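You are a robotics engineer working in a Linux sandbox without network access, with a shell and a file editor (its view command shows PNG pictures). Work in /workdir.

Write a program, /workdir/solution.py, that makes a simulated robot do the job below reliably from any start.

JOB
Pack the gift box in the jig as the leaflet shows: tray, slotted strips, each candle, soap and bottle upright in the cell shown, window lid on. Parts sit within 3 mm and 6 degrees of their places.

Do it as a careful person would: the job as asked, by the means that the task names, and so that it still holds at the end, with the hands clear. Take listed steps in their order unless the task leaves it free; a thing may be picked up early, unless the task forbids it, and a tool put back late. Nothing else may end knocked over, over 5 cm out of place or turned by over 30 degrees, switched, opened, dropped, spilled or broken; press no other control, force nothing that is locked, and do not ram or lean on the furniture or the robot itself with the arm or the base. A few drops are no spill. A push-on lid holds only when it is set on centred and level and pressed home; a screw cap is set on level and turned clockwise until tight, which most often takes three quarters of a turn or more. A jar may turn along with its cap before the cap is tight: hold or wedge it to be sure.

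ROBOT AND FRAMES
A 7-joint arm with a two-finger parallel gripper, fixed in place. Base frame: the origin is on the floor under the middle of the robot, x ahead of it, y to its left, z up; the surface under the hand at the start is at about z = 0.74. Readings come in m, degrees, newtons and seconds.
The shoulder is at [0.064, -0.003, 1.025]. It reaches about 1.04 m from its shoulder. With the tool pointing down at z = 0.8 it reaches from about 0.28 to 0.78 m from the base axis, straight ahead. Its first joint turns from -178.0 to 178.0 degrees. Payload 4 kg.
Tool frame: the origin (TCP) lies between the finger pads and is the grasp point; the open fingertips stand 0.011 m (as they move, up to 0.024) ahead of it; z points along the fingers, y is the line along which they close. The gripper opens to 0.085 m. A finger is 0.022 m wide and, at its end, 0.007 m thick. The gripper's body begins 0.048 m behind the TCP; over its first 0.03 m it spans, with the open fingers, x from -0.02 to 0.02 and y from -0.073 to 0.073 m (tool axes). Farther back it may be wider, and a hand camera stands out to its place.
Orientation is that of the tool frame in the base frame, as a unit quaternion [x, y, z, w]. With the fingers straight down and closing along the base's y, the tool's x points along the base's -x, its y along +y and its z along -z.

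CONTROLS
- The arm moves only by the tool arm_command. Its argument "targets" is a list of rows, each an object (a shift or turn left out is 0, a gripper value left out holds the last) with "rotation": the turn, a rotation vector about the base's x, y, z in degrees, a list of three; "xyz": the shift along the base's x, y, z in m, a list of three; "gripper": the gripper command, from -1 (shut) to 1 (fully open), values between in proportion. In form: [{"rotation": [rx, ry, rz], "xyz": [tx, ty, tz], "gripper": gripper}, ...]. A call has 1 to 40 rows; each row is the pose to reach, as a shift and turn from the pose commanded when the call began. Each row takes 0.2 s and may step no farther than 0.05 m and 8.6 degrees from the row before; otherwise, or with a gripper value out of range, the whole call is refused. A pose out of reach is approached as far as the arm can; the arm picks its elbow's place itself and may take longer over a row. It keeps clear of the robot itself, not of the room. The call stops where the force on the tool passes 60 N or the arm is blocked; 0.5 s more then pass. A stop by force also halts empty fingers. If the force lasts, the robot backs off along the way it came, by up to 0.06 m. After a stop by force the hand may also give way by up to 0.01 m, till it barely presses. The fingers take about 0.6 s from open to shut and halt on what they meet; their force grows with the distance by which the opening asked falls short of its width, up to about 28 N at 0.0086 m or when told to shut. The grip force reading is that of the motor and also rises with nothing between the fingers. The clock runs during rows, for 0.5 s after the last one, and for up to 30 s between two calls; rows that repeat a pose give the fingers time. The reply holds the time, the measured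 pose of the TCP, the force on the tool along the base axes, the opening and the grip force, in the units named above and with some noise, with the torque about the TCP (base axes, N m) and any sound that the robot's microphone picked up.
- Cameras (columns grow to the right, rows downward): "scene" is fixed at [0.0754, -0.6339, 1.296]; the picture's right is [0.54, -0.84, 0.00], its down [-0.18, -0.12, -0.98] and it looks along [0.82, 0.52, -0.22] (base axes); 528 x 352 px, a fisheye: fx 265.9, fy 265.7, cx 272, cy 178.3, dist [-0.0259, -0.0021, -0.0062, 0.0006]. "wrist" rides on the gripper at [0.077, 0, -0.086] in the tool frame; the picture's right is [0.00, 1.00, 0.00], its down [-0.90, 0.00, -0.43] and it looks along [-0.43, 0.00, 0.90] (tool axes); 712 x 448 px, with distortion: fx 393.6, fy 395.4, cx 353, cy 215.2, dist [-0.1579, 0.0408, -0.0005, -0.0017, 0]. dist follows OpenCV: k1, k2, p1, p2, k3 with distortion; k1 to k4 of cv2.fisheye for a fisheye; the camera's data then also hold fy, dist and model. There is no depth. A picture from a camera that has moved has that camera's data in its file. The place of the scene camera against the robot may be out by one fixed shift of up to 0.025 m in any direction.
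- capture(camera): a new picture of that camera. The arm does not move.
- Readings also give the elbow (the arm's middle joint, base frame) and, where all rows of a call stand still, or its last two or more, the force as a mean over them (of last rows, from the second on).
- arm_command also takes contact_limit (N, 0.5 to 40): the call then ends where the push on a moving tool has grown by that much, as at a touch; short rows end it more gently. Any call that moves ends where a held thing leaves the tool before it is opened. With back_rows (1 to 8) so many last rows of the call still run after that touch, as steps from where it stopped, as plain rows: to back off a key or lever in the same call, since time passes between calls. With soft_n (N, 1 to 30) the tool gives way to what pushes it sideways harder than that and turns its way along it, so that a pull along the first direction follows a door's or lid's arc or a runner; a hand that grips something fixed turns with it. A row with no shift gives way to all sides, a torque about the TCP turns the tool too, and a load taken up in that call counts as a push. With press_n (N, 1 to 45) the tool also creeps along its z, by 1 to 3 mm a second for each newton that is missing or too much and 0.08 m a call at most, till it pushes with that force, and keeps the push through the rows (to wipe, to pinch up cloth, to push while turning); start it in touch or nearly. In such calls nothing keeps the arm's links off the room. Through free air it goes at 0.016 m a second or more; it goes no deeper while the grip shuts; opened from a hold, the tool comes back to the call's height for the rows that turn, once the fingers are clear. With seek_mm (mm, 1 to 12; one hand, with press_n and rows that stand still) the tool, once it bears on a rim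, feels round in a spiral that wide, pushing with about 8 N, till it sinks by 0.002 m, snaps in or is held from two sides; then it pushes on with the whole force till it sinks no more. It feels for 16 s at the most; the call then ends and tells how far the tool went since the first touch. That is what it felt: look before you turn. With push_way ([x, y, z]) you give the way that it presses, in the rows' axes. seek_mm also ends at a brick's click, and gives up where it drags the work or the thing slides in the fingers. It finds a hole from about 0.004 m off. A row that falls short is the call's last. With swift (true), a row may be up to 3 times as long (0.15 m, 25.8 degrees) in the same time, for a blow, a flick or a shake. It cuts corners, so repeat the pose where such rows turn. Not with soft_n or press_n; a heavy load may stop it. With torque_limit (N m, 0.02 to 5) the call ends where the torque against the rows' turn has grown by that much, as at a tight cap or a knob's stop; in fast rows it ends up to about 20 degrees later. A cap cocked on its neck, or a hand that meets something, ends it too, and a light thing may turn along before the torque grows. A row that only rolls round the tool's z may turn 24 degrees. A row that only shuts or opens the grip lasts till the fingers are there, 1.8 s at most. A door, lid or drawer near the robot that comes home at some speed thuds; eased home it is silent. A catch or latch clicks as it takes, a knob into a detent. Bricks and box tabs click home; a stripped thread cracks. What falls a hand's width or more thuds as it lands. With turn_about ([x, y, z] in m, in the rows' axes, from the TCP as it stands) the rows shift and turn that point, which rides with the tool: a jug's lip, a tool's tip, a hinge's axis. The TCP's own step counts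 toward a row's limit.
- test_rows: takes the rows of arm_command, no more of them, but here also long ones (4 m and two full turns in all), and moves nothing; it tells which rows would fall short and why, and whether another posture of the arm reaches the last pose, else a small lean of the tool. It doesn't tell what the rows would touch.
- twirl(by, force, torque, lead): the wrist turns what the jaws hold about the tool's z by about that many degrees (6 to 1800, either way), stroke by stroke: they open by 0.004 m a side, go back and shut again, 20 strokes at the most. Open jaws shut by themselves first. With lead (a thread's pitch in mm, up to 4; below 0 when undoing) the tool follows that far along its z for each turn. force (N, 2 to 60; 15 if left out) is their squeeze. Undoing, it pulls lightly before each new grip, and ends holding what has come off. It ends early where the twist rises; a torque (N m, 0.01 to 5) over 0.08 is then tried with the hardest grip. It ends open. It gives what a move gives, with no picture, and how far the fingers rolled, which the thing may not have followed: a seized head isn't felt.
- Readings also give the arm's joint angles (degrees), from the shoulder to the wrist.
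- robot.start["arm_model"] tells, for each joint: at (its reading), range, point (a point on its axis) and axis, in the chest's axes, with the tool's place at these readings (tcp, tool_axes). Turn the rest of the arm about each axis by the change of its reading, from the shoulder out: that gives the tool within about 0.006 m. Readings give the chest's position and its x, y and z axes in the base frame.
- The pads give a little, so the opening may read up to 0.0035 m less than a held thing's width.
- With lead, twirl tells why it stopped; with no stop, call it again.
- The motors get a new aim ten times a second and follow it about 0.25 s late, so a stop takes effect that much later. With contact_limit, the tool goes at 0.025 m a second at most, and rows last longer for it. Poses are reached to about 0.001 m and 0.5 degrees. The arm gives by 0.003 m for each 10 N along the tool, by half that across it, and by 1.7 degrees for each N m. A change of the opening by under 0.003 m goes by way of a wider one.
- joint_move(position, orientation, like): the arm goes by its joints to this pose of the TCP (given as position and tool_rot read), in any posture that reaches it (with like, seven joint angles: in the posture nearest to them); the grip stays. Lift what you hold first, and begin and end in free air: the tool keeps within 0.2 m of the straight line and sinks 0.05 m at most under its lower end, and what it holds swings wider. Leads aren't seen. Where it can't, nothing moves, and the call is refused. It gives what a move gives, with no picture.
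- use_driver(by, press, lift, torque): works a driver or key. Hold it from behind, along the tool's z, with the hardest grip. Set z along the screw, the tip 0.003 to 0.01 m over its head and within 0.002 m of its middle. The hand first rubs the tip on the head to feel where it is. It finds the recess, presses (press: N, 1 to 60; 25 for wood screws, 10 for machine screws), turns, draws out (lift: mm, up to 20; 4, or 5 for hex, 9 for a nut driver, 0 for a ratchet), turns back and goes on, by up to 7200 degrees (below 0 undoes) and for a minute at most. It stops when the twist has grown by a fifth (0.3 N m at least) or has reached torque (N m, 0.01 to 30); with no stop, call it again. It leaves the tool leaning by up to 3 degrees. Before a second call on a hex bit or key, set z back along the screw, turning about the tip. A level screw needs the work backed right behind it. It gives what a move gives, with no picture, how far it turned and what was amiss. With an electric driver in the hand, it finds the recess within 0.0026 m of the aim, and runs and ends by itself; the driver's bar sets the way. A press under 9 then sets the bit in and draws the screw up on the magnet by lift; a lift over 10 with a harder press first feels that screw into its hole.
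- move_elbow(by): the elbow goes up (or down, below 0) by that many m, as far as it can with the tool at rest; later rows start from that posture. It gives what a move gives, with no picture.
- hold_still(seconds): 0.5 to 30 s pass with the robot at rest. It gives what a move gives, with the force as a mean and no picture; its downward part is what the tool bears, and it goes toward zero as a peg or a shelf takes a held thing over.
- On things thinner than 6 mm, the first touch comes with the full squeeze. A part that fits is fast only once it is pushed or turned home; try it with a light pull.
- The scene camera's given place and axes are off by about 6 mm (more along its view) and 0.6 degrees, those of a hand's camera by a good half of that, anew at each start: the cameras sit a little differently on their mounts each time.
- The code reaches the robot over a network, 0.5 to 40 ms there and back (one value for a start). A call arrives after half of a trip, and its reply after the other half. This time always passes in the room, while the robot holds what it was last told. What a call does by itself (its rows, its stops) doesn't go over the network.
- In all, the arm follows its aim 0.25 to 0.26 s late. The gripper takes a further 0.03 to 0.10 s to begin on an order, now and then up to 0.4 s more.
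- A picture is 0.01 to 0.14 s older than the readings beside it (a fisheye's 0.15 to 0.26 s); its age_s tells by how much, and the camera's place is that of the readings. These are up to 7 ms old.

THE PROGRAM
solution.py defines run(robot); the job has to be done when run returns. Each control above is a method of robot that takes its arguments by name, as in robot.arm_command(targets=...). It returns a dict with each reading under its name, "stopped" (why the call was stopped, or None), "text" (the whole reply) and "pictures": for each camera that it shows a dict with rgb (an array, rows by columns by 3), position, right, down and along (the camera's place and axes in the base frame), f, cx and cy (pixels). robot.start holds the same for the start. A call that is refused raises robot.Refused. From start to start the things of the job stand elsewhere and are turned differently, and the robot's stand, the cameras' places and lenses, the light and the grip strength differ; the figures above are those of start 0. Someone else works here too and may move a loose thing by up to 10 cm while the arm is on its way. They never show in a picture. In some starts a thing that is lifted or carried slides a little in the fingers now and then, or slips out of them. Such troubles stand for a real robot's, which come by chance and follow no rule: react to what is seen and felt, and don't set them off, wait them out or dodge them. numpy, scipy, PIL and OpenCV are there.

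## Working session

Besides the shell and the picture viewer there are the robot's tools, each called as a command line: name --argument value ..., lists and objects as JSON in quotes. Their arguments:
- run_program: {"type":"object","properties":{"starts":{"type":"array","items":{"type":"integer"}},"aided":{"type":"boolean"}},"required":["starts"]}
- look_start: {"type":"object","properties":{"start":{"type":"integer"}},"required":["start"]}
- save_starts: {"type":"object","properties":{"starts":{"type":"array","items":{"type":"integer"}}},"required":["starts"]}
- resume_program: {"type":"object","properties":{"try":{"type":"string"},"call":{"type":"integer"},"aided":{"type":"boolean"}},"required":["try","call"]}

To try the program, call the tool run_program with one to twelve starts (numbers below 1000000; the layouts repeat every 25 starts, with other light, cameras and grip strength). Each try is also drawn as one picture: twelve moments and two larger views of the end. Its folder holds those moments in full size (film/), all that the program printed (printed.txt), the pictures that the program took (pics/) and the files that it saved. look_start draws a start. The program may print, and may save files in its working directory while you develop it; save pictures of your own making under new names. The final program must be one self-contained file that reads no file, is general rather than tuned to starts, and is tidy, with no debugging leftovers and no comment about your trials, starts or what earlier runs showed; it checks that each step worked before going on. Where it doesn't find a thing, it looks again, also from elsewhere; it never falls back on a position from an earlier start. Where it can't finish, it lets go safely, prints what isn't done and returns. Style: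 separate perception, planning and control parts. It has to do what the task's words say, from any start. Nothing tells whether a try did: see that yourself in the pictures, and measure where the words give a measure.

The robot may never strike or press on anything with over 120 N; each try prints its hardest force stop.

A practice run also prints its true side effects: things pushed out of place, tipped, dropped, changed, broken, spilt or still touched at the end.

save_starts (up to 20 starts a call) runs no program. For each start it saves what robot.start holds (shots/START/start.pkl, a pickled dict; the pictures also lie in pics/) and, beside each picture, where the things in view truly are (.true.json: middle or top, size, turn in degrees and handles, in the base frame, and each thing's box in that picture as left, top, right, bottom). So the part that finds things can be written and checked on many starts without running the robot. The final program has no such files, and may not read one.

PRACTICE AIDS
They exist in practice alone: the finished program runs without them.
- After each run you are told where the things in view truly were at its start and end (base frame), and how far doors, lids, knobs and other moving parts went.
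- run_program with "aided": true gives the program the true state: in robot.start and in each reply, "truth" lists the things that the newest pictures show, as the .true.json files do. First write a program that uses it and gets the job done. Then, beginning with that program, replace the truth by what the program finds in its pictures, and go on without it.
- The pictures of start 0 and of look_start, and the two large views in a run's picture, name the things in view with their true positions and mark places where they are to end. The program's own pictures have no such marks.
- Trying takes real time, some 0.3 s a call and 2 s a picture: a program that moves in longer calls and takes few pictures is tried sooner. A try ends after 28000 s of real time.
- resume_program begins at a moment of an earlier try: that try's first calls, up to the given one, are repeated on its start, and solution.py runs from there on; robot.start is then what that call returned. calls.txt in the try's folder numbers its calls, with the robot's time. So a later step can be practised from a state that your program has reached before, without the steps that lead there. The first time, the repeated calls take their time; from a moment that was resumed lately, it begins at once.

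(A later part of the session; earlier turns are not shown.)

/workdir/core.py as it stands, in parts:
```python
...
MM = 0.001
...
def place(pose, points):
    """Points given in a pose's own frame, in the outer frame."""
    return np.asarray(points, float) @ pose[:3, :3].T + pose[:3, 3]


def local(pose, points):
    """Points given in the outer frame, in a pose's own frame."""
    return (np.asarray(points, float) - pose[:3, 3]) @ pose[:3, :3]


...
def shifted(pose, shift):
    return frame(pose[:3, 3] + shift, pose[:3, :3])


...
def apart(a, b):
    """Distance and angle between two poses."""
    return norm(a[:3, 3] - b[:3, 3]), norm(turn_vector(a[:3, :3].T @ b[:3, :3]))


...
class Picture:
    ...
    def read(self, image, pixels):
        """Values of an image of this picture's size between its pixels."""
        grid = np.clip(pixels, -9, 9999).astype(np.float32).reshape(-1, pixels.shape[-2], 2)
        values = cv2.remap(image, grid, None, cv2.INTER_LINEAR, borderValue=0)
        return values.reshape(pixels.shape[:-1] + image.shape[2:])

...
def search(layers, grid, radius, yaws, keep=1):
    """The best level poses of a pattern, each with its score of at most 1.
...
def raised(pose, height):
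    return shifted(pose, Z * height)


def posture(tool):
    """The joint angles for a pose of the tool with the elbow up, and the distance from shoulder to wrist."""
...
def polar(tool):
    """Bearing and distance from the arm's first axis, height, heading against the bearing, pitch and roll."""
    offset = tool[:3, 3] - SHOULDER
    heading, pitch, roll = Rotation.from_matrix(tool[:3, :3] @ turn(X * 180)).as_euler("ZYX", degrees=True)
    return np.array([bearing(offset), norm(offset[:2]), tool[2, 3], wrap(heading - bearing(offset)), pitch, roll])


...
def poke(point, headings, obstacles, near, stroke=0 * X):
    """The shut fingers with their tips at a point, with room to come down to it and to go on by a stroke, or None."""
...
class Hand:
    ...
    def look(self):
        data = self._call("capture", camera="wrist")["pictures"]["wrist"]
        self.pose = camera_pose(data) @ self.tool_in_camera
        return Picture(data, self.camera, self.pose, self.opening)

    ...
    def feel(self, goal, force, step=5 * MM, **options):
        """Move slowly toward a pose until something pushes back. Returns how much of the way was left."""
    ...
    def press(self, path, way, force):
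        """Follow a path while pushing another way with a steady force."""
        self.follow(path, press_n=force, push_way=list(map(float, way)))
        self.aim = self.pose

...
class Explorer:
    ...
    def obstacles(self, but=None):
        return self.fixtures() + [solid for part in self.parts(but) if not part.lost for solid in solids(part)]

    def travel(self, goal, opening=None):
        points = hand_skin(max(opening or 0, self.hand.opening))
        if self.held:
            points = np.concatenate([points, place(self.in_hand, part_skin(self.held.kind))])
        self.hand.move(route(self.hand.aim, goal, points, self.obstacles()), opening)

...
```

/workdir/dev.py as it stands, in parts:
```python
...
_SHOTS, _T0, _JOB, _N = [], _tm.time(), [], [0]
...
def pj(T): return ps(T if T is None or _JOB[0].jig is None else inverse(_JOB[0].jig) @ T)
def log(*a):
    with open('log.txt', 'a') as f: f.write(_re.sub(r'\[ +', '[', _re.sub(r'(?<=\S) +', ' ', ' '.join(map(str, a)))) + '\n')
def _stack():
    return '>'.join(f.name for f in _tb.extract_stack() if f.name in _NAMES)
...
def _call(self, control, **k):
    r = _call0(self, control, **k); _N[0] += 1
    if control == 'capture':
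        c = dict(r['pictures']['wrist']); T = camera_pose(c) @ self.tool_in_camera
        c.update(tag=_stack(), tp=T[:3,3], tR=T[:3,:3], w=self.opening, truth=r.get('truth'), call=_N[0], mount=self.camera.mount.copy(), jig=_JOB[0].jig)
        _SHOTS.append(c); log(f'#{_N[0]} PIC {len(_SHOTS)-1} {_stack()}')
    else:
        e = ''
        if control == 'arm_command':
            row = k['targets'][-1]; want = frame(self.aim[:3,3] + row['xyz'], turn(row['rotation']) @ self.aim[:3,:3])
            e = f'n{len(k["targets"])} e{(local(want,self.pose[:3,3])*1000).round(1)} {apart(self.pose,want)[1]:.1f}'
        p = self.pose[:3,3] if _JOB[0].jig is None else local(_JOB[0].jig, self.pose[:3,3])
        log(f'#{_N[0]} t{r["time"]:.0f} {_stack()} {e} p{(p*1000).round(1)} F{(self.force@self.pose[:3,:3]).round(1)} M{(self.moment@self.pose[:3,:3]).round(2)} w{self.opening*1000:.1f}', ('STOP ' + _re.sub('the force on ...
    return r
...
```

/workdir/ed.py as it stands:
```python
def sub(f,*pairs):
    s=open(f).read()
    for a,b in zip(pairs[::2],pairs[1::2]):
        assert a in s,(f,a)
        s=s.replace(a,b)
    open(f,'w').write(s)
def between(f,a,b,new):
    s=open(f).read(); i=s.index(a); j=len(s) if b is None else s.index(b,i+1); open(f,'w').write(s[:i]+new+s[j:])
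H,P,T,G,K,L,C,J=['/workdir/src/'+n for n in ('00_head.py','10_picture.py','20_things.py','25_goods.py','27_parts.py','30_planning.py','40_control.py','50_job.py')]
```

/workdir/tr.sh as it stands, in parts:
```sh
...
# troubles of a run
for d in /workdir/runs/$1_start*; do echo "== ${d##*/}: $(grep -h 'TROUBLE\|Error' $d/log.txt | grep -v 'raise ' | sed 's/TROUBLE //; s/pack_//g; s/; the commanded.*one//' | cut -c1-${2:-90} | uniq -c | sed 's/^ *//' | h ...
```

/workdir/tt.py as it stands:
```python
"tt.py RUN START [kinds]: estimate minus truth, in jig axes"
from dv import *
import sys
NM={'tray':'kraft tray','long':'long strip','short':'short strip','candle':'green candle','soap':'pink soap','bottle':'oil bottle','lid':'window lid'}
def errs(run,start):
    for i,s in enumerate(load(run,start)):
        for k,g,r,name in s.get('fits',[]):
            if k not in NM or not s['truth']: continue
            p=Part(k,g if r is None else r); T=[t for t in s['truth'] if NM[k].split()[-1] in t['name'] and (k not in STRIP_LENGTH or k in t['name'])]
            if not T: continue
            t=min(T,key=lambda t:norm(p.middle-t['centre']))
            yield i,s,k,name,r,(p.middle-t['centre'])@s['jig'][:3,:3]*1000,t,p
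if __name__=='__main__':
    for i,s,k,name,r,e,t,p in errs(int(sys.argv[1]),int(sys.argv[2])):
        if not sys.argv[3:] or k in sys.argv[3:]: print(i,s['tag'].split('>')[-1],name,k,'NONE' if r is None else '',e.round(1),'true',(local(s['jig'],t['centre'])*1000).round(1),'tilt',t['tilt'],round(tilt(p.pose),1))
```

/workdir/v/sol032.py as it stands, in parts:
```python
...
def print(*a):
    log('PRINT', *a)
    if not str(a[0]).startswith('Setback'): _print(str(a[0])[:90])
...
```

```bash
cd /workdir && grep -v "seek\|Traceback\|File\|^ *\^" runs/034_start14/log.txt | cut -c1-190 | head -50
```

```text
    find_part long [-327.6 -37.9 -3.2] yaw 176.61 lean [0.01 0.17] moved [0.8 -4.1 -36.4] [0.5 0. 0. ] 0.65/238 0.66/242 0.75/253 0.68/248 0.51/185 0.62/210
    find_part long [-331.6 -37.8 -3.6] yaw 176.57 lean [0.01 0.21] moved [4.9 -3.9 -36.8] [0.5 -0. -0. ] 0.74/250 0.68/242 0.44/133 0.65/209 0.54/174 0.61/219
poke [-322.3 -31.3 43.9] yaw -164.66 lean [-170.95 -46.89]
#156 t247 travel n7 e[1.3 -0.4 1.5] 0.3 p[-323.8 -32.2 118. ] F[-0.2 -0.1 0. ] M[-0.05 -0. 0. ] w0.0 
#157 PIC 6 
TRUTH [(array([-327., -81., 8.]), -93.0, 0), (array([-328., -38., 16.]), -94.0, 0)]
#158 t248 n3 e[-0. -0.5 1.5] 0.3 p[-322.6 -31.9 62.5] F[-0.5 -0.2 -0.5] M[0.01 -0.02 -0.03] w0.0 
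#159 t250 feel n6 e[0.8 -0.3 1.3] 0.3 p[-323.3 -31.9 35. ] F[-0.2 -0.4 -0.5] M[-0.02 0.03 0. ] w0.0 
#160 t251 press n3 e[-0.8 -0.5 5.9] 0.3 p[-323.3 -32.1 30.1] F[0.4 0.1 0. ] M[-0.01 -0.01 0.03] w0.0 
#161 t252 press n5 e[0.2 -0.2 0.8] 0.3 p[-323.8 -22.4 29.4] F[2.3 -0.8 -4.3] M[-0.16 -0.09 -0.01] w0.0 
#162 t254 n4 e[-1.5 2. 2.2] 0.3 p[-323.7 -20.3 101.8] F[0.5 0.5 0.1] M[0.03 -0.01 0.02] w0.0 
#163 PIC 7 
TRUTH [(array([-327., -81., 8.]), -93.0, 0), (array([-329., -59., -1.]), -94.0, 90)]
poke [-322.3 -31.3 43.9] yaw -164.66 lean [-170.95 -46.89]
#164 t254 travel n1 e[-2.8 2. 2.2] 0.5 p[-321. -28.8 115.9] F[-0.1 -0.4 0.2] M[0.03 -0.03 0.01] w0.0 
#165 PIC 8 
TRUTH [(array([-327., -81., 8.]), -93.0, 0), (array([-329., -59., -1.]), -94.0, 90)]
#166 t256 n3 e[-1.4 1. 1.4] 0.5 p[-321.7 -30. 62.2] F[0.3 -0.1 0.4] M[-0.03 -0.01 0.03] w0.0 
#167 t258 feel n6 e[-0.4 1.3 1. ] 0.5 p[-322.5 -30.1 34.9] F[0.3 0.1 -0.1] M[0.02 -0.01 -0.04] w0.0 
#168 t259 press n3 e[-4.5 1.5 10.8] 0.5 p[-322.1 -29.7 24.2] F[0.7 -0.8 -0.2] M[-0.03 -0.03 0.01] w0.0 
#169 t260 press n5 e[2. -1.6 0.8] 0.3 p[-323.8 -21.8 24.1] F[1.7 -4.5 -6.8] M[0. -0.05 0.03] w0.0 
#170 t262 n4 e[-4.6 2.1 4. ] 0.2 p[-321.5 -18.9 93.8] F[-0.5 -0.5 0.5] M[-0.04 -0. -0.01] w0.0 
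#171 PIC 9 
TRUTH [(array([-327., -81., 8.]), -93.0, 0), (array([-329., -59., -1.]), -94.0, 90)]
poke [-322.3 -31.3 43.9] yaw -164.66 lean [-170.95 -46.89]
#172 t263 travel n2 e[-3.3 2.8 3.6] 0.2 p[-321.2 -28. 114.4] F[0. -0.2 -0.5] M[-0.01 0. -0.03] w0.0 
#173 PIC 10 
TRUTH [(array([-327., -81., 8.]), -93.0, 0), (array([-329., -59., -1.]), -94.0, 90)]
#174 t264 n3 e[-4.8 3.2 4.1] 0.3 p[-320.2 -27.3 58.5] F[0.2 -0. 0.3] M[0. 0.01 -0.02] w0.0 
#175 t266 feel n6 e[-5.7 1. 5.5] 0.2 p[-319.1 -29.4 28.8] F[-0.1 -0.4 0.2] M[-0.01 -0.02 -0. ] w0.0 
#176 t267 press n3 e[-6.9 1.5 10.1] 0.4 p[-319.7 -29. 24.1] F[1.9 -5.7 -12.3] M[0.18 -0.08 0.08] w0.0 
#177 t268 press n5 e[2.4 -1.4 0.8] 0.4 p[-321.8 -21. 24.2] F[4.8 -7. -13.6] M[0.18 -0.09 0.03] w0.0 
#178 t270 n4 e[-6.3 2.5 11.6] 0.4 p[-320.6 -18.1 86.1] F[-0.9 -0.7 0.7] M[-0. 0. -0.05] w0.0 
TROUBLE a move ended early (None) | 
    try: _main(robot)
         ~~~~~^^^^^^^
    go(job) if 'go' in globals() else _run0(robot)
    ~~^^^^^
    hand.go(raised(hand.aim,HOVER)); truth()
    ~~~~~~~^^^^^^^^^^^^^^^^^^^^^^^^
    self.move(straight(self.aim, goal), opening)
    ~~~~~~~~~^^^^^^^^^^^^^^^^^^^^^^^^^^^^^^^^^^^
    raise Trouble(f"a move ended early ({self.stopped})")
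<run_path>.Trouble: a move ended early (None)

CHECKPOINT end 178 real 146
```

```bash
cd /workdir && tail -3 runs/034_start14/calls.txt; python3 - <<'E'
from ed import *
sub('dev.py',"{apart(self.pose,want)[1]:.1f}'","{apart(self.pose,want)[1]:.1f}' + (f' J{self.joints.round()} model{posture(want)[0].round()} {posture(want)[1]:.3f}' if apart(self.pose,want)[0] > 5.5*MM and not self.stopped and 'press' not in _stack() and 'feel' not in _stack() else '')")
E
cat > exp/drag.py <<'E'
def go(job):
    hand=job.hand; part=next(s for s in job.strips if s.lost)
    def truth():
        hand.look(); log('TRUTH',[ ((local(job.jig,t['centre'])*1000).round(0),t.get('yaw'),t['tilt']) for t in _SHOTS[-1]['truth'] if 'long' in t['name']], hand.joints)
    truth()
    for force,pitch in ((2,0),(8,0),(15,0)):
        ob=job.obstacles(but=part)
        tool=poke(place(job.jig,(-0.300,-0.054,0.002)),range(0,360,15),ob,hand.aim)
        log('poke',pj(tool),polar(tool),posture(tool))
        job.travel(raised(tool,0.05),0.0); truth()
        hand.go(raised(tool,0.02)); hand.feel(raised(tool,-8*MM),2.0)
        hand.press([hand.aim]*3,-Z,force)
        hand.press([shifted(hand.aim,job.jig[:3,1]*k*1.5*MM) for k in range(1,6)],-Z,force)
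        hand.go(raised(hand.aim,0.05)); truth()
E
python3 res.py 32 14 38 exp/drag.py
```

```text
176 266.9 s arm_command
177 268.5 s arm_command
178 269.9 s arm_command
try 032_start14 call 141
```

resume_program --try "034_start14" --call 163 --aided true

```text
start 14: the program ran to its end; ended at 273 s after 20 calls; force stops 0; side effects: none; picture: runs/035_start14/film.png
truly, at the start (base frame, m): kraft tray middle [0.789, -0.192, 0.766], turned 151.0 degrees; long strip middle [0.549, 0.517, 0.762], turned -93.0 degrees; long strip middle [0.582, 0.515, 0.762], turned -93.0 degrees; short strip middle [0.45, 0.523, 0.762], turned -93.0 degrees; short strip middle [0.483, 0.521, 0.762], turned -93.0 degrees; short strip middle [0.516, 0.519, 0.762], turned -93.0 degrees; green candle middle [0.458, 0.208, 0.766], turned -88.0 degrees; oil bottle middle [0.789, 0.057, 0.77], turned 137.0 degrees; pink soap middle [0.597, -0.243, 0.773], turned -171.0 degrees; green candle middle [0.431, 0.04, 0.766], turned 37.0 degrees; oil bottle middle [0.458, 0.297, 0.77], turned 95.0 degrees; pink soap middle [0.448, -0.217, 0.773], turned -106.0 degrees; green candle middle [0.591, -0.184, 0.772], turned -5.0 degrees; oil bottle middle [0.672, -0.016, 0.776], turned 111.0 degrees; pink soap middle [0.435, 0.108, 0.767], turned -161.0 degrees; green candle middle [0.512, -0.24, 0.772], turned 2.0 degrees
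truly, at the end (base frame, m): kraft tray middle [0.627, 0.188, 0.774], turned -90.0 degrees; long strip middle [0.549, 0.517, 0.762], turned -93.0 degrees; long strip middle [0.582, 0.52, 0.753], turned -94.0 degrees; short strip middle [0.45, 0.523, 0.762], turned -93.0 degrees; short strip middle [0.483, 0.521, 0.762], turned -93.0 degrees; short strip middle [0.516, 0.519, 0.762], turned -93.0 degrees; green candle middle [0.458, 0.208, 0.766], turned -88.0 degrees; oil bottle middle [0.789, 0.057, 0.77], turned 137.0 degrees; pink soap middle [0.597, -0.243, 0.773], turned -171.0 degrees; green candle middle [0.431, 0.04, 0.766], turned 37.0 degrees; oil bottle middle [0.458, 0.297, 0.77], turned 95.0 degrees; pink soap middle [0.448, -0.217, 0.773], turned -106.0 degrees; green candle middle [0.591, -0.184, 0.772], turned -5.0 degrees; oil bottle middle [0.672, -0.016, 0.776], turned 111.0 degrees; pink soap middle [0.435, 0.108, 0.767], turned -161.0 degrees; green candle middle [0.512, -0.24, 0.772], turned 2.0 degrees
n.py", line 1760, in move
    raise Trouble(f"a move ended early ({self.stopped})")
<run_path>.Trouble: a move ended early (None)
```

```bash
cd /workdir && grep -v "seek\|Traceback\|File\|^ *\^" runs/035_start14/log.txt | cut -c1-250 | head -36
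```

```text
#144 PIC 0 
TRUTH [(array([-327., -81., 8.]), -93.0, 0), (array([-329., -59., -1.]), -94.0, 90)] [29.7 72.1 -33.4 24.3 13.5 78.2 64.3]
poke [-290.7 -51.4 28.5] yaw -164.66 lean [-170.95 -46.89] [42.8013 0.7066 0.7825 62.1987 -20. -0. ] (array([34.6924, 64.3666, 0. , 50.8073, -21.8907, 59.7337, 80.5982]), np.float64(0.6655915546719816))
#145 t256 travel n5 e[-0.7 -1.8 0.5] 0.2 p[-289.8 -53.1 77.8] F[-0.7 0.4 -0. ] M[-0.02 0.01 0.02] w0.4 
#146 PIC 1 
TRUTH [(array([-327., -81., 8.]), -93.0, 0), (array([-329., -59., -1.]), -94.0, 90)] [23.3 65. -34.1 48.3 13.4 63.7 62.9]
#147 t257 n2 e[1.8 -0.9 -0.8] 0.4 p[-291.8 -52.7 49.9] F[-0.2 -0. 0.7] M[-0. -0.03 0.03] w0.4 
#148 t259 feel n6 e[1.4 -0.5 -6.6] 0.2 p[-289.6 -51.7 27.2] F[0.2 0.1 -0.9] M[0.01 -0.03 0.02] w0.4 STOP row 6: touch 
#149 t260 press n3 e[0.1 0.1 0.2] 0.0 p[-289.8 -51.6 27.1] F[0.4 -1.1 -2.4] M[0.03 0.04 -0.01] w0.4 
#150 t262 press n5 e[-0.1 0.6 0.1] 0.0 p[-290. -43.5 27. ] F[0.6 0. -2.2] M[0.05 0. -0. ] w0.4 
#151 t263 n3 e[0.8 0.2 0.2] 0.0 p[-290.8 -43.5 77.1] F[0.5 0.7 -0. ] M[0.01 -0.02 0.01] w0.4 
#152 PIC 2 
TRUTH [(array([-327., -81., 8.]), -93.0, 0), (array([-330., -54., -1.]), -94.0, 90)] [23.6 66. -33.8 45.4 13.1 65.2 63.8]
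poke [-290.7 -51.4 28.5] yaw -164.66 lean [-170.95 -46.89] [42.8013 0.7066 0.7825 62.1987 -20. -0. ] (array([34.6924, 64.3666, 0. , 50.8073, -21.8907, 59.7337, 80.5982]), np.float64(0.6655915546719816))
#153 t264 travel n5 e[0.8 -0.6 0.3] 0.5 p[-291.4 -52.3 78.5] F[-0.6 -0.3 0.3] M[-0.02 -0.03 0.01] w0.4 
#154 PIC 3 
TRUTH [(array([-327., -81., 8.]), -93.0, 0), (array([-330., -54., -1.]), -94.0, 90)] [23.9 64.8 -33.3 47.7 13.1 64. 62.3]
#155 t265 n2 e[-0.5 0.3 0.7] 0.5 p[-290.5 -51.1 47.7] F[0.2 -0.6 1.2] M[-0.04 0.04 0.01] w0.4 
#156 t267 feel n6 e[2.7 0.9 -6.2] 0.5 p[-291.3 -50.7 27.3] F[-1.4 -0.1 -0.1] M[0.02 0.02 0.02] w0.4 STOP row 6: touch 
#157 t268 press n3 e[0. 0.1 0.4] 0.4 p[-291.5 -50.6 26.9] F[2.6 -0.8 -7. ] M[0.04 0. 0.01] w0.4 
#158 t270 press n5 e[1.3 -0.8 0.6] 0.2 p[-292.7 -44.2 26.8] F[2.1 -2.7 -6.6] M[0.05 -0.03 -0. ] w0.4 
#159 t271 n3 e[-5. 0.1 5.9] 0.2 J[24. 66. -33. 46. 13. 64. 63.] model[35. 62. 0. 46. -20. 66. 78.] 0.678 p[-290.1 -43.4 69.5] F[-0.3 0.8 0.2] M[-0. -0. -0.02] w0.4 
#160 PIC 4 
TRUTH [(array([-327., -81., 8.]), -93.0, 0), (array([-331., -48., -1.]), -94.0, 90)] [24. 66.3 -32.9 45.8 13. 64.4 63.3]
poke [-290.7 -51.4 28.5] yaw -164.66 lean [-170.95 -46.89] [42.8013 0.7066 0.7825 62.1987 -20. -0. ] (array([34.6924, 64.3666, 0. , 50.8073, -21.8907, 59.7337, 80.5982]), np.float64(0.6655915546719816))
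#161 t273 travel n5 e[-3.7 0.7 7.3] 0.2 J[24. 66. -33. 48. 13. 63. 64.] model[35. 61. 0. 49. -21. 65. 78.] 0.671 p[-289.9 -50.5 70.4] F[-0.3 0.2 0.4] M[-0.01 0.02 0.01] w0.4 
TROUBLE a move ended early (None) | travel
    try: _main(robot)
         ~~~~~^^^^^^^
    go(job) if 'go' in globals() else _run0(robot)
    ~~^^^^^
    job.travel(raised(tool,0.05),0.0); truth()
    ~~~~~~~~~~^^^^^^^^^^^^^^^^^^^^^^^
    self.hand.move(route(self.hand.aim, goal, points, self.obstacles()), opening)
    ~~~~~~~~~~~~~~^^^^^^^^^^^^^^^^^^^^^^^^^^^^^^^^^^^^^^^^^^^^^^^^^^^^^^^^^^^^^^^
    raise Trouble(f"a move ended early ({self.stopped})")
```

```bash
cd /workdir && cat runs/02[1-9]_*/log.txt runs/03[0-2]_*/log.txt | grep "^TROUBLE" | sed 's/stopped in row [0-9]*: //; s/; the commanded.*one//' | cut -c9-130 | sort | uniq -c | sort -rn | head -50; echo; echo strips: $(cat runs/02[1-9]_*/log.txt runs/03[0-2]_*/log.txt | grep -c "refit_held \(long\|short\)"); grep -c "did not go down\|missed its place\|meet the wall" runs/02[1-9]_*/log.txt runs/03[0-2]_*/log.txt | grep -v ":0"
```

```text
     24 the tray was not found | recover>seek
     24 a move ended early (the held thing left the tool (injected)) | pack_good>carry>travel
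     23 a move ended early (the held thing left the tool (injected)) | pack_strip>carry>travel
     20 a move ended early (the held thing left the tool (injected)) | pack_strip>carry>bring>travel
     15 the short was not found | pack_strip>fetch>seek
     13 the long strip could not be grasped where it was | pack_strip>fetch
     13 a move ended early (the held thing left the tool (injected)) | pack_tray>carry>bring>travel
     12 the bottle does not stand in its cell | pack_good>measure_good
      8 the hand cannot bring the bottle to its place | pack_good>empty_hand>put_down>carry
      7 the tray was not seen in the jig | pack_strip>measure_tray
      7 the strip's first end missed its place | pack_strip>slot_in
      7 the strip did not go down | pack_strip>slot_in>push_home
      7 the long was not found | pack_strip>fetch>seek
      7 the jig was not seen | pack_tray>measure_jig
      7 the hand cannot bring the tray to its place | pack_tray>empty_hand>put_down>carry
      6 the fingers met something on their way to the short strip | pack_strip>fetch>take
      6 the fingers met something on their way to the long strip | pack_strip>fetch>take
      3 the tray does not go in | pack_tray>lower_onto
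      3 the fingers missed the short strip | pack_strip>fetch>take
      3 a move ended early (the held thing left the tool) | pack_strip>carry>travel
      3 a move ended early (the held thing left the tool) | pack_good>carry>travel
      3 a move ended early (None) | pack_good
      2 the fingers missed the soap | pack_good>fetch>take
      2 the fingers met something on their way to the bottle | pack_good>fetch>take
      2 a move ended early (the held thing left the tool) | pack_strip>carry>bring>travel
      2 a move ended early (the held thing left the tool) | pack_good>carry>bring>travel
      2 a move ended early (None) | pack_good>empty_hand>put_down>carry>travel
      1 there is no free path | pack_strip>fetch>travel
      1 the strip's second end missed its place | pack_strip>slot_in
      1 the short strip could not be grasped where it was | pack_strip>fetch
      1 the lid does not sit on the tray | pack_lid
      1 the fingers missed the long strip | pack_strip>fetch>take
      1 the fingers met something on their way to the tray | pack_tray>fetch>take
      1 the fingers met something on their way to the candle | pack_good>fetch>take
      1 the candle does not stand in its cell | check_goods>centre_good
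      1 a move ended early (the held thing left the tool) | recover>put_down
      1 a move ended early (the held thing left the tool) | recover>fetch>put_down>bring>travel
      1 a move ended early (the held thing left the tool) | pack_tray>lower_onto
      1 a move ended early (the held thing left the tool) | pack_tray>carry>travel
      1 a move ended early (the held thing left the tool) | pack_tray>carry>bring>travel
      1 a move ended early (None) | recover>seek>travel
      1 a move ended early (None) | pack_strip>square_strip>settle
      1 a move ended early (None) | pack_strip>fetch>put_down>bring>travel
      1 a move ended early (None) | pack_strip>carry>travel

strips: 148
runs/022_start37/log.txt:12
runs/023_start29/log.txt:2
runs/026_start3/log.txt:2
runs/031_start13/log.txt:2
runs/031_start7/log.txt:10
runs/032_start14/log.txt:2
```

```bash
cd /workdir && python3 - <<'E'
import glob,re,numpy as np
E=[]
for f in sorted(glob.glob('runs/03[0-2]_*/log.txt')+glob.glob('runs/02[5-9]_*/log.txt')):
    L=open(f).read().split('\n')
    for i,l in enumerate(L):
        if re.search(r'fetch>take n\d',l) and 'TAKE' in L[i-1]:
            e=np.array(re.search(r' e\[([^\]]*)\]',l).group(1).split(),float); E.append((np.hypot(*e[:2]),abs(e[1]),f[5:16],L[i-1].split()[1], 'met something' in L[i+2]+L[i+3]))
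a=np.array([e[:2] for e in E]); print(len(E),np.quantile(a,[.5,.75,.9,.97,1],axis=0).round(1))
print([(round(e[1],1),e[2],e[3]) for e in E if e[4]])
E
for s in 9 15 16 17; do echo == $s; grep "TROUBLE\|DROP\|TAKE\|CHECKP" runs/032_start$s/log.txt | cut -c1-130 | sed -n '5,40p' | sed 's/yaw.*tilt/tilt/'; done
```

```text
235 [[0.9 0.5]
 [1.3 1. ]
 [2.  1.5]
 [2.8 2. ]
 [6.4 3.6]]
[(np.float64(0.1), '031_start10', 'short'), (np.float64(0.8), '031_start10', 'short'), (np.float64(0.3), '031_start10', 'short'), (np.float64(0.3), '031_start10', 'short'), (np.float64(0.2), '031_start10', 'short'), (np.float64(0.2), '031_start10', 'short'), (np.float64(1.0), '032_start10', 'long'), (np.float64(1.2), '032_start10', 'long'), (np.float64(0.2), '032_start10', 'long'), (np.float64(0.3), '032_start10', 'long'), (np.float64(0.1), '032_start10', 'long'), (np.float64(0.3), '032_start14', 'long')]
== 9
TAKE tray [325.4 90.1 -8.4] tilt 0 w3/22 lift0 slant0
DROP tray 7 14
TROUBLE a move ended early (the held thing left the tool (injected)) | pack_tray>carry>bring>travel
TAKE tray [216.8 86.1 3. ] tilt 7 w3/22 lift0 slant7
TAKE tray [324.1 90.5 -8. ] tilt 1 w3/22 lift0 slant1
CHECKPOINT s05 90 real 243
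TAKE long [-316.5 -47.6 -10.2] tilt 0 w3/18 lift0 slant0
CHECKPOINT s06 111 real 294
TAKE long [-318.6 -80.4 -10. ] tilt 0 w3/18 lift0 slant0
DROP long 7 14
TROUBLE a move ended early (the held thing left the tool (injected)) | pack_strip>carry>bring>travel
TAKE long [-221.2 -33.1 -0.7] tilt 84 w36/50 lift0 slant6
TAKE long [88.7 1.1 41.5] tilt 90 w3/42 lift25 slant65
DROP long 3 19
TROUBLE a move ended early (the held thing left the tool (injected)) | pack_strip>carry>bring>travel
TROUBLE the long strip could not be grasped where it was | pack_strip>fetch
TROUBLE the long strip could not be grasped where it was | pack_strip>fetch
TAKE long [158.8 17.9 -13.1] tilt 19 w3/34 lift18 slant1
CHECKPOINT s07 237 real 675
TAKE short [-320.2 -113.5 -9.8] tilt 1 w3/18 lift0 slant1
CHECKPOINT s08 252 real 713
TAKE short [-320.8 -147.1 -9.9] tilt 1 w3/18 lift0 slant1
CHECKPOINT s09 273 real 766
TAKE short [-321.7 -179.8 -9.9] tilt 0 w3/18 lift0 slant0
CHECKPOINT s10 289 real 806
CHECKPOINT s11 299 real 834
CHECKPOINT end 299 real 834
== 15
TAKE tray [387.6 139.7 -7.8] tilt 0 w3/22 lift0 slant0
DROP tray 10 20
TROUBLE a move ended early (the held thing left the tool (injected)) | pack_tray>carry>bring>travel
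TAKE tray [219. 104.4 33.1] tilt 21 w3/22 lift0 slant21
TAKE tray [387.1 139. -7.8] tilt 0 w3/22 lift0 slant0
CHECKPOINT s05 89 real 241
TAKE long [-321.3 -29.2 -10.5] tilt 0 w3/18 lift0 slant15
CHECKPOINT s06 105 real 286
TAKE long [-318.5 -62.5 -10.6] tilt 1 w3/18 lift0 slant10
CHECKPOINT s07 122 real 333
TAKE short [-320.7 -95.2 -10.1] tilt 0 w3/18 lift0 slant5
DROP short 13 30
TROUBLE a move ended early (the held thing left the tool (injected)) | pack_strip>carry>bring>travel
TAKE short [-321.4 -98.8 -10.3] tilt 0 w3/18 lift0 slant10
CHECKPOINT s08 172 real 467
TAKE short [-321.1 -131. -10.1] tilt 1 w3/18 lift0 slant1
DROP short 8 18
TROUBLE a move ended early (the held thing left the tool (injected)) | pack_strip>carry>bring>travel
TAKE short [-239. -74.4 -0.3] tilt 90 w36/50 lift0 slant0
TROUBLE a move ended early (None) | pack_strip>fetch>put_down>bring>travel
TROUBLE the short strip could not be grasped where it was | pack_strip>fetch
TAKE short [83.6 5.7 13.6] tilt 0 w3/14 lift0 slant15
CHECKPOINT s09 275 real 769
TAKE short [-320.5 -164.5 -10.1] tilt 1 w3/18 lift0 slant1
CHECKPOINT s10 291 real 810
CHECKPOINT s11 301 real 840
CHECKPOINT end 301 real 840
== 16
TAKE tray [389.6 131.9 -7.7] tilt 0 w3/22 lift0 slant0
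TROUBLE the tray does not go in | pack_tray>lower_onto
TAKE tray [388. 133.4 -7.9] tilt 0 w3/22 lift0 slant0
DROP tray 20 21
TROUBLE a move ended early (the held thing left the tool (injected)) | pack_tray>carry>bring>travel
CHECKPOINT s05 92 real 267
TAKE long [-339.7 -37.3 -10.1] tilt 0 w3/13 lift0 slant5
CHECKPOINT s06 110 real 311
TAKE long [-340. -72. -9.9] tilt 1 w3/18 lift0 slant1
CHECKPOINT s07 128 real 361
TAKE short [-338.4 -106. -9.7] tilt 2 w3/18 lift0 slant2
CHECKPOINT s08 147 real 411
TAKE short [-338. -139.4 -9.8] tilt 0 w3/18 lift0 slant0
DROP short 5 18
TROUBLE a move ended early (the held thing left the tool (injected)) | pack_strip>carry>bring>travel
TAKE short [-321.2 -125. -2.3] tilt 0 w3/18 lift0 slant0
CHECKPOINT s09 193 real 539
TAKE short [-335.1 -169.3 -9.9] tilt 0 w3/18 lift0 slant0
CHECKPOINT s10 213 real 596
CHECKPOINT s11 223 real 625
CHECKPOINT end 223 real 625
== 17
TAKE tray [325. 89.2 -7.9] tilt 1 w3/22 lift0 slant1
DROP tray 12 14
TROUBLE a move ended early (the held thing left the tool (injected)) | pack_tray>carry>bring>travel
TAKE tray [30.4 14.5 12.4] tilt 6 w3/22 lift0 slant6
TAKE tray [324.1 91. -8.2] tilt 1 w3/22 lift0 slant1
TROUBLE the tray does not go in | pack_tray>lower_onto
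TAKE tray [326.4 91. -7.9] tilt 1 w3/22 lift0 slant1
CHECKPOINT s05 127 real 328
TAKE long [-316.6 -39.3 -10.4] tilt 1 w3/18 lift0 slant1
CHECKPOINT s06 146 real 378
TAKE long [-317.5 -70.6 -10.2] tilt 1 w3/18 lift0 slant1
DROP long 10 14
TROUBLE a move ended early (the held thing left the tool (injected)) | pack_strip>carry>bring>travel
TAKE long [-102.3 -15.1 40.6] tilt 90 w36/50 lift0 slant19
TAKE long [89.2 1.5 41.5] tilt 90 w3/42 lift25 slant65
DROP long 16 19
TROUBLE a move ended early (the held thing left the tool (injected)) | pack_strip>carry>bring>travel
TAKE long [22.4 -29.2 23.6] tilt 11 w3/18 lift0 slant11
CHECKPOINT s07 227 real 581
TAKE short [-316.6 -103.4 -9.9] tilt 1 w3/18 lift0 slant1
CHECKPOINT s08 250 real 634
TAKE short [-315.9 -136.5 -10. ] tilt 0 w3/18 lift0 slant0
CHECKPOINT s09 266 real 674
TAKE short [-315.7 -168.5 -10.1] tilt 0 w3/18 lift0 slant0
CHECKPOINT s10 282 real 716
CHECKPOINT s11 293 real 747
CHECKPOINT end 293 real 747
```

```bash
cd /workdir && grep -A3 "TAKE long.*w36" runs/032_start10/log.txt | grep "^#\|TAKE" | cut -c1-170 | head -12; for s in 16 17; do echo == $s; grep -B22 "TROUBLE the tray does not" runs/032_start$s/log.txt | sed 's/pack_tray>//' | cut -c1-150 | grep -v settle; done; python3 tt.py 32 16 tray | head -4;  python3 tt.py 32 17 tray | grep held
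```

```text
TAKE long [-305. -20.9 -0.7] yaw 3.86 lean [79.45 5.46] tilt 80 w36/50 lift0 slant10
#118 t199 pack_strip>fetch>take n3 e[-0.3 1. -0.1] 0.3 p[-304.6 -30.2 53.7] F[-0.4 -0. -0.7] M[0.01 -0. 0.02] w50.4 
#119 t200 pack_strip>fetch>take>feel n8 e[-0.5 0.1 -22.8] 0.3 p[-304.6 -31.6 41.4] F[-0.1 -0.1 -1. ] M[-0.06 -0.03 0.01] w50.4 STOP row 5: touch 
TAKE long [-327.4 -17.5 -0.4] yaw 5.25 lean [89.62 8.27] tilt 90 w36/50 lift0 slant0
#157 t276 pack_strip>fetch>take n3 e[-0.8 1.2 -0.2] 0.4 p[-379.2 -41.6 51.4] F[0.2 0.4 0.1] M[0. -0.01 -0.04] w50.0 
#158 t277 pack_strip>fetch>take>feel n8 e[-0.6 0.4 -30. ] 0.4 p[-379. -40.7 46.2] F[0.8 0.4 -1.6] M[-0.02 0.02 -0.02] w50.0 STOP row 3: touch 
TAKE long [-327.1 -18.6 -0.4] yaw 5.27 lean [89.61 8.34] tilt 90 w36/50 lift0 slant0
#175 t311 pack_strip>fetch>take n3 e[0.4 0.2 1.3] 0.3 p[-325. -36.6 50. ] F[-0.3 0.4 0. ] M[-0.02 -0.01 -0.03] w50.0 
#176 t312 pack_strip>fetch>take>feel n8 e[0. -0.6 -30.3] 0.3 p[-325.4 -35.9 46.6] F[0.6 -0.2 -1.7] M[-0.01 -0.01 -0.01] w50.0 STOP row 4: touch 
TAKE long [-332.8 -18.2 -0.4] yaw 5.69 lean [89.55 8.95] tilt 90 w36/50 lift0 slant0
#214 t387 pack_strip>fetch>take n3 e[0.2 -0.3 0.6] 0.4 p[-383.6 -41. 50.7] F[0.6 0.1 0.3] M[-0.01 -0.02 0.02] w50.1 
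#215 t388 pack_strip>fetch>take>feel n8 e[0.2 -0.3 -29.9] 0.3 p[-383.6 -41. 46.2] F[0.1 0.7 -0.9] M[-0.03 -0. 0.02] w50.1 STOP row 3: touch 
== 16
#33 PIC 15 fetch>spot
    refit tray [389.6 131.9 -7.7] yaw 95.40 lean [-0.15 -0.26] moved [0.9 0.5 -0. ] [0.2 0.4 -0.1] 0.77/84 0.89/106 0.83/190 0.83/190
TAKE tray [389.6 131.9 -7.7] yaw 95.40 lean [-0.15 -0.26] tilt 0 w3/22 lift0 slant0
#34 t62 fetch>take n3 e[0.8 0.4 0.8] 0.1 p[306.8 167.2 65.3] F[0.8 0.5 -0.7] M[0.01 0.02 -0.01] w21.5 
#35 t64 fetch>take>feel n6 e[1. -0.4 -0.1] 0.1 p[306. 167.3 38.2] F[-0.2 0.6 -0.4] M[0.01 0.02 0.03] w21.5 
#36 t66 fetch>take>grip n1 e[0.1 0.1 -0.1] 0.0 p[306.1 167.4 38.3] F[-0.2 0.2 -0.6] M[0. -0.01 -0.02] w2.8 
#37 t70 carry>bring>travel n21 e[-0.6 0.7 2.4] 0.3 p[-42.4 -78.6 119. ] F[-1. 0.3 0.9] M[0.04 -0.01 0.01] w2.8 
#38 PIC 16 carry
    refit_held tray [6.9 0.6 87.2] yaw -179.91 lean [0.04 -18.13] moved [-6.9 0.3 14.9] [-0.2 18.1 0. ] 0.78/49 0.78/49 0.99/71 0.99/70 0.83/48
#39 t72 lower_onto n4 e[-0.1 0.5 -0.6] 0.7 p[-37.3 -78.3 63.1] F[1.8 -0.8 -2.2] M[-0.05 -0.3 0.05] w2.8 
#44 t76 lower_onto>feel n3 e[3.4 0.7 -12.1] 0.4 p[-37.1 -78.1 62.1] F[0.1 -0.4 0.7] M[0.01 0.01 0.04] w3.1 STOP row 2: touch 
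#45 t77 lower_onto>press n4 e[-0.5 0.1 2.8] 0.5 p[-37.4 -78. 59.3] F[1.3 -0.6 -2.2] M[-0.06 -0.28 -0.05] w3.1 
#46 t78 lower_onto>press n4 e[-1. -0.2 -0.3] 0.4 p[-38.2 -78.2 59.3] F[0.7 -0.9 0. ] M[-0. -0.2 0.15] w3.4 
#47 t80 lower_onto>press n4 e[0.1 -0.1 0.8] 0.2 p[-38.5 -78.3 58.6] F[1.8 -0.2 -1.7] M[-0.01 -0.32 0.05] w2.8 
#48 t81 lower_onto>press n4 e[-0.5 -0.8 0.3] 0.3 p[-40. -77.3 58.2] F[-0.2 -2.3 -1.1] M[-0.01 -0.23 0.14] w3.2 
#49 t82 lower_onto>press n4 e[-0. 0.1 0.9] 0.1 p[-40.2 -77.2 57.3] F[0. -2.6 -2.6] M[-0.04 -0.36 0.16] w3.2 
#50 t84 lower_onto>press n4 e[-0.1 -0.7 0.1] 0.3 p[-41.9 -76. 57.2] F[0.1 -4.1 -2.3] M[-0.05 -0.23 0.35] w3.2 
#51 t85 lower_onto>press n4 e[0.1 0.1 0.9] 0.1 p[-42.3 -76. 56.4] F[0.4 -3.4 -1.7] M[-0.02 -0.37 0.34] w3.2 
TROUBLE the tray does not go in | lower_onto
== 17
#74 PIC 29 fetch>seek
    find_part tray [324.2 90.9 -7.8] yaw -0.06 lean [0.15 0.03] moved [-1. 0.4 1.3] [-0.4 0.2 0.2] 0.34/275 0.33/272 0.92/279 0.92/446 0.92/727 0.92/7
#75 t129 fetch>travel n5 e[-0.9 0.1 -0.6] 0.1 p[365.2 11.3 113.9] F[0.1 0.3 -0.1] M[-0.02 -0.04 0. ] w22.3 
#76 PIC 30 fetch>spot
    refit tray [324.1 91. -8.2] yaw -0.07 lean [0.38 0.41] moved [-0.1 0.1 -0.4] [0.2 0.4 -0. ] 0.99/105 1.00/117 0.95/211 0.95/211
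TAKE tray [324.1 91. -8.2] yaw -0.07 lean [0.38 0.41] tilt 1 w3/22 lift0 slant1
#77 t130 fetch>take n3 e[-0.9 0.1 -0.2] 0.1 p[365.4 11.1 65.5] F[0.1 0.9 0.4] M[-0.01 0.01 0.01] w22.3 
#78 t132 fetch>take>feel n6 e[0.5 1.8 -0.2] 0.2 p[366.8 9.6 37.5] F[-0.8 -0.3 0. ] M[0.04 0.01 -0. ] w22.3 
#79 t133 fetch>take>grip n1 e[-0.3 -0.1 -0.2] 0.1 p[366.5 9.7 37.7] F[0.8 -0.6 -0.5] M[-0.02 -0.02 0.02] w2.9 
#80 t136 carry>bring>travel n14 e[-0.4 -2.2 -1. ] 0.6 p[42.1 -77.1 122.5] F[-0.2 0.1 0.6] M[-0.03 -0. -0.01] w2.9 
#81 PIC 31 carry
    refit_held tray [-7.6 2.1 77.4] yaw 0.25 lean [-0.22 15.64] moved [-6.8 -0.4 1.9] [0.2 15.4 0.1] 0.75/40 0.75/40 0.91/61 0.57/28 0.78/39
#82 t138 lower_onto n4 e[0.6 -0.5 -1.2] 0.6 p[35.8 -78.3 74.5] F[2.2 2.3 -3. ] M[0.01 -0.32 -0.05] w3.3 
#84 t139 lower_onto>feel n3 e[2.5 -0.6 -9.2] 0.4 p[35.5 -78.1 69.7] F[-0.2 0.6 0.6] M[-0.04 0.01 -0.03] w2.8 STOP row 3: touch 
#85 t140 lower_onto>press n4 e[-1.4 0.2 3.2] 0.4 p[35. -78.3 66.2] F[0.7 3.5 -0.4] M[0.04 -0.08 -0.18] w3.1 
#86 t142 lower_onto>press n4 e[-0.3 -0.6 0.7] 0.3 p[34.9 -79.5 65.4] F[0.6 -0.1 -1. ] M[0.02 -0.23 -0.03] w2.9 
#87 t143 lower_onto>press n4 e[0.1 -0.1 0.8] 0.3 p[35.2 -79.4 64.6] F[1.1 -0.3 -2.1] M[0.04 -0.35 -0.01] w2.9 
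#88 t144 lower_onto>press n4 e[-0.6 0.7 0.3] 0.3 p[36.5 -78.3 64.2] F[0.7 2.6 -2.5] M[0.05 -0.38 -0.14] w2.9 
#89 t146 lower_onto>press n4 e[0.2 -0.1 0.5] 0.2 p[36.8 -78.2 63.8] F[0.1 1.3 -1.9] M[0.01 -0.37 -0.17] w2.9 
#90 t147 lower_onto>press n4 e[0.8 -0.2 0.1] 0.4 p[39.5 -78. 63.9] F[0.2 1.6 -2. ] M[0.05 -0.25 -0.21] w2.9 
#91 t148 lower_onto>press n4 e[-0.4 0.2 0.6] 0.3 p[39.2 -78.2 63.2] F[1.7 3.5 -3.3] M[0.04 -0.33 -0.21] w2.9 
TROUBLE the tray does not go in | lower_onto
15 spot refit tray  [-1.4  0.5  0.3] true [390.9 131.5  12. ] tilt 0 0.3
16 carry refit_held tray  [-0.1 -0.3 14.2] true [ 0.7  0.9 92. ] tilt 1 18.1
19 seek find_part tray  [-0.4 -0.2  0.2] true [388.8 133.6  12. ] tilt 0 0.4
22 seek find_part tray  [-0.5 -0.3  0. ] true [388.8 133.6  12. ] tilt 0 0.2
31 carry refit_held tray  [-1.4  0.4  0.7] true [-0.9  1.8 96. ] tilt 1 15.6
40 carry refit_held tray  [-0.9  0.5 -0.3] true [-0.3 -0.3 95. ] tilt 1 0.0
```

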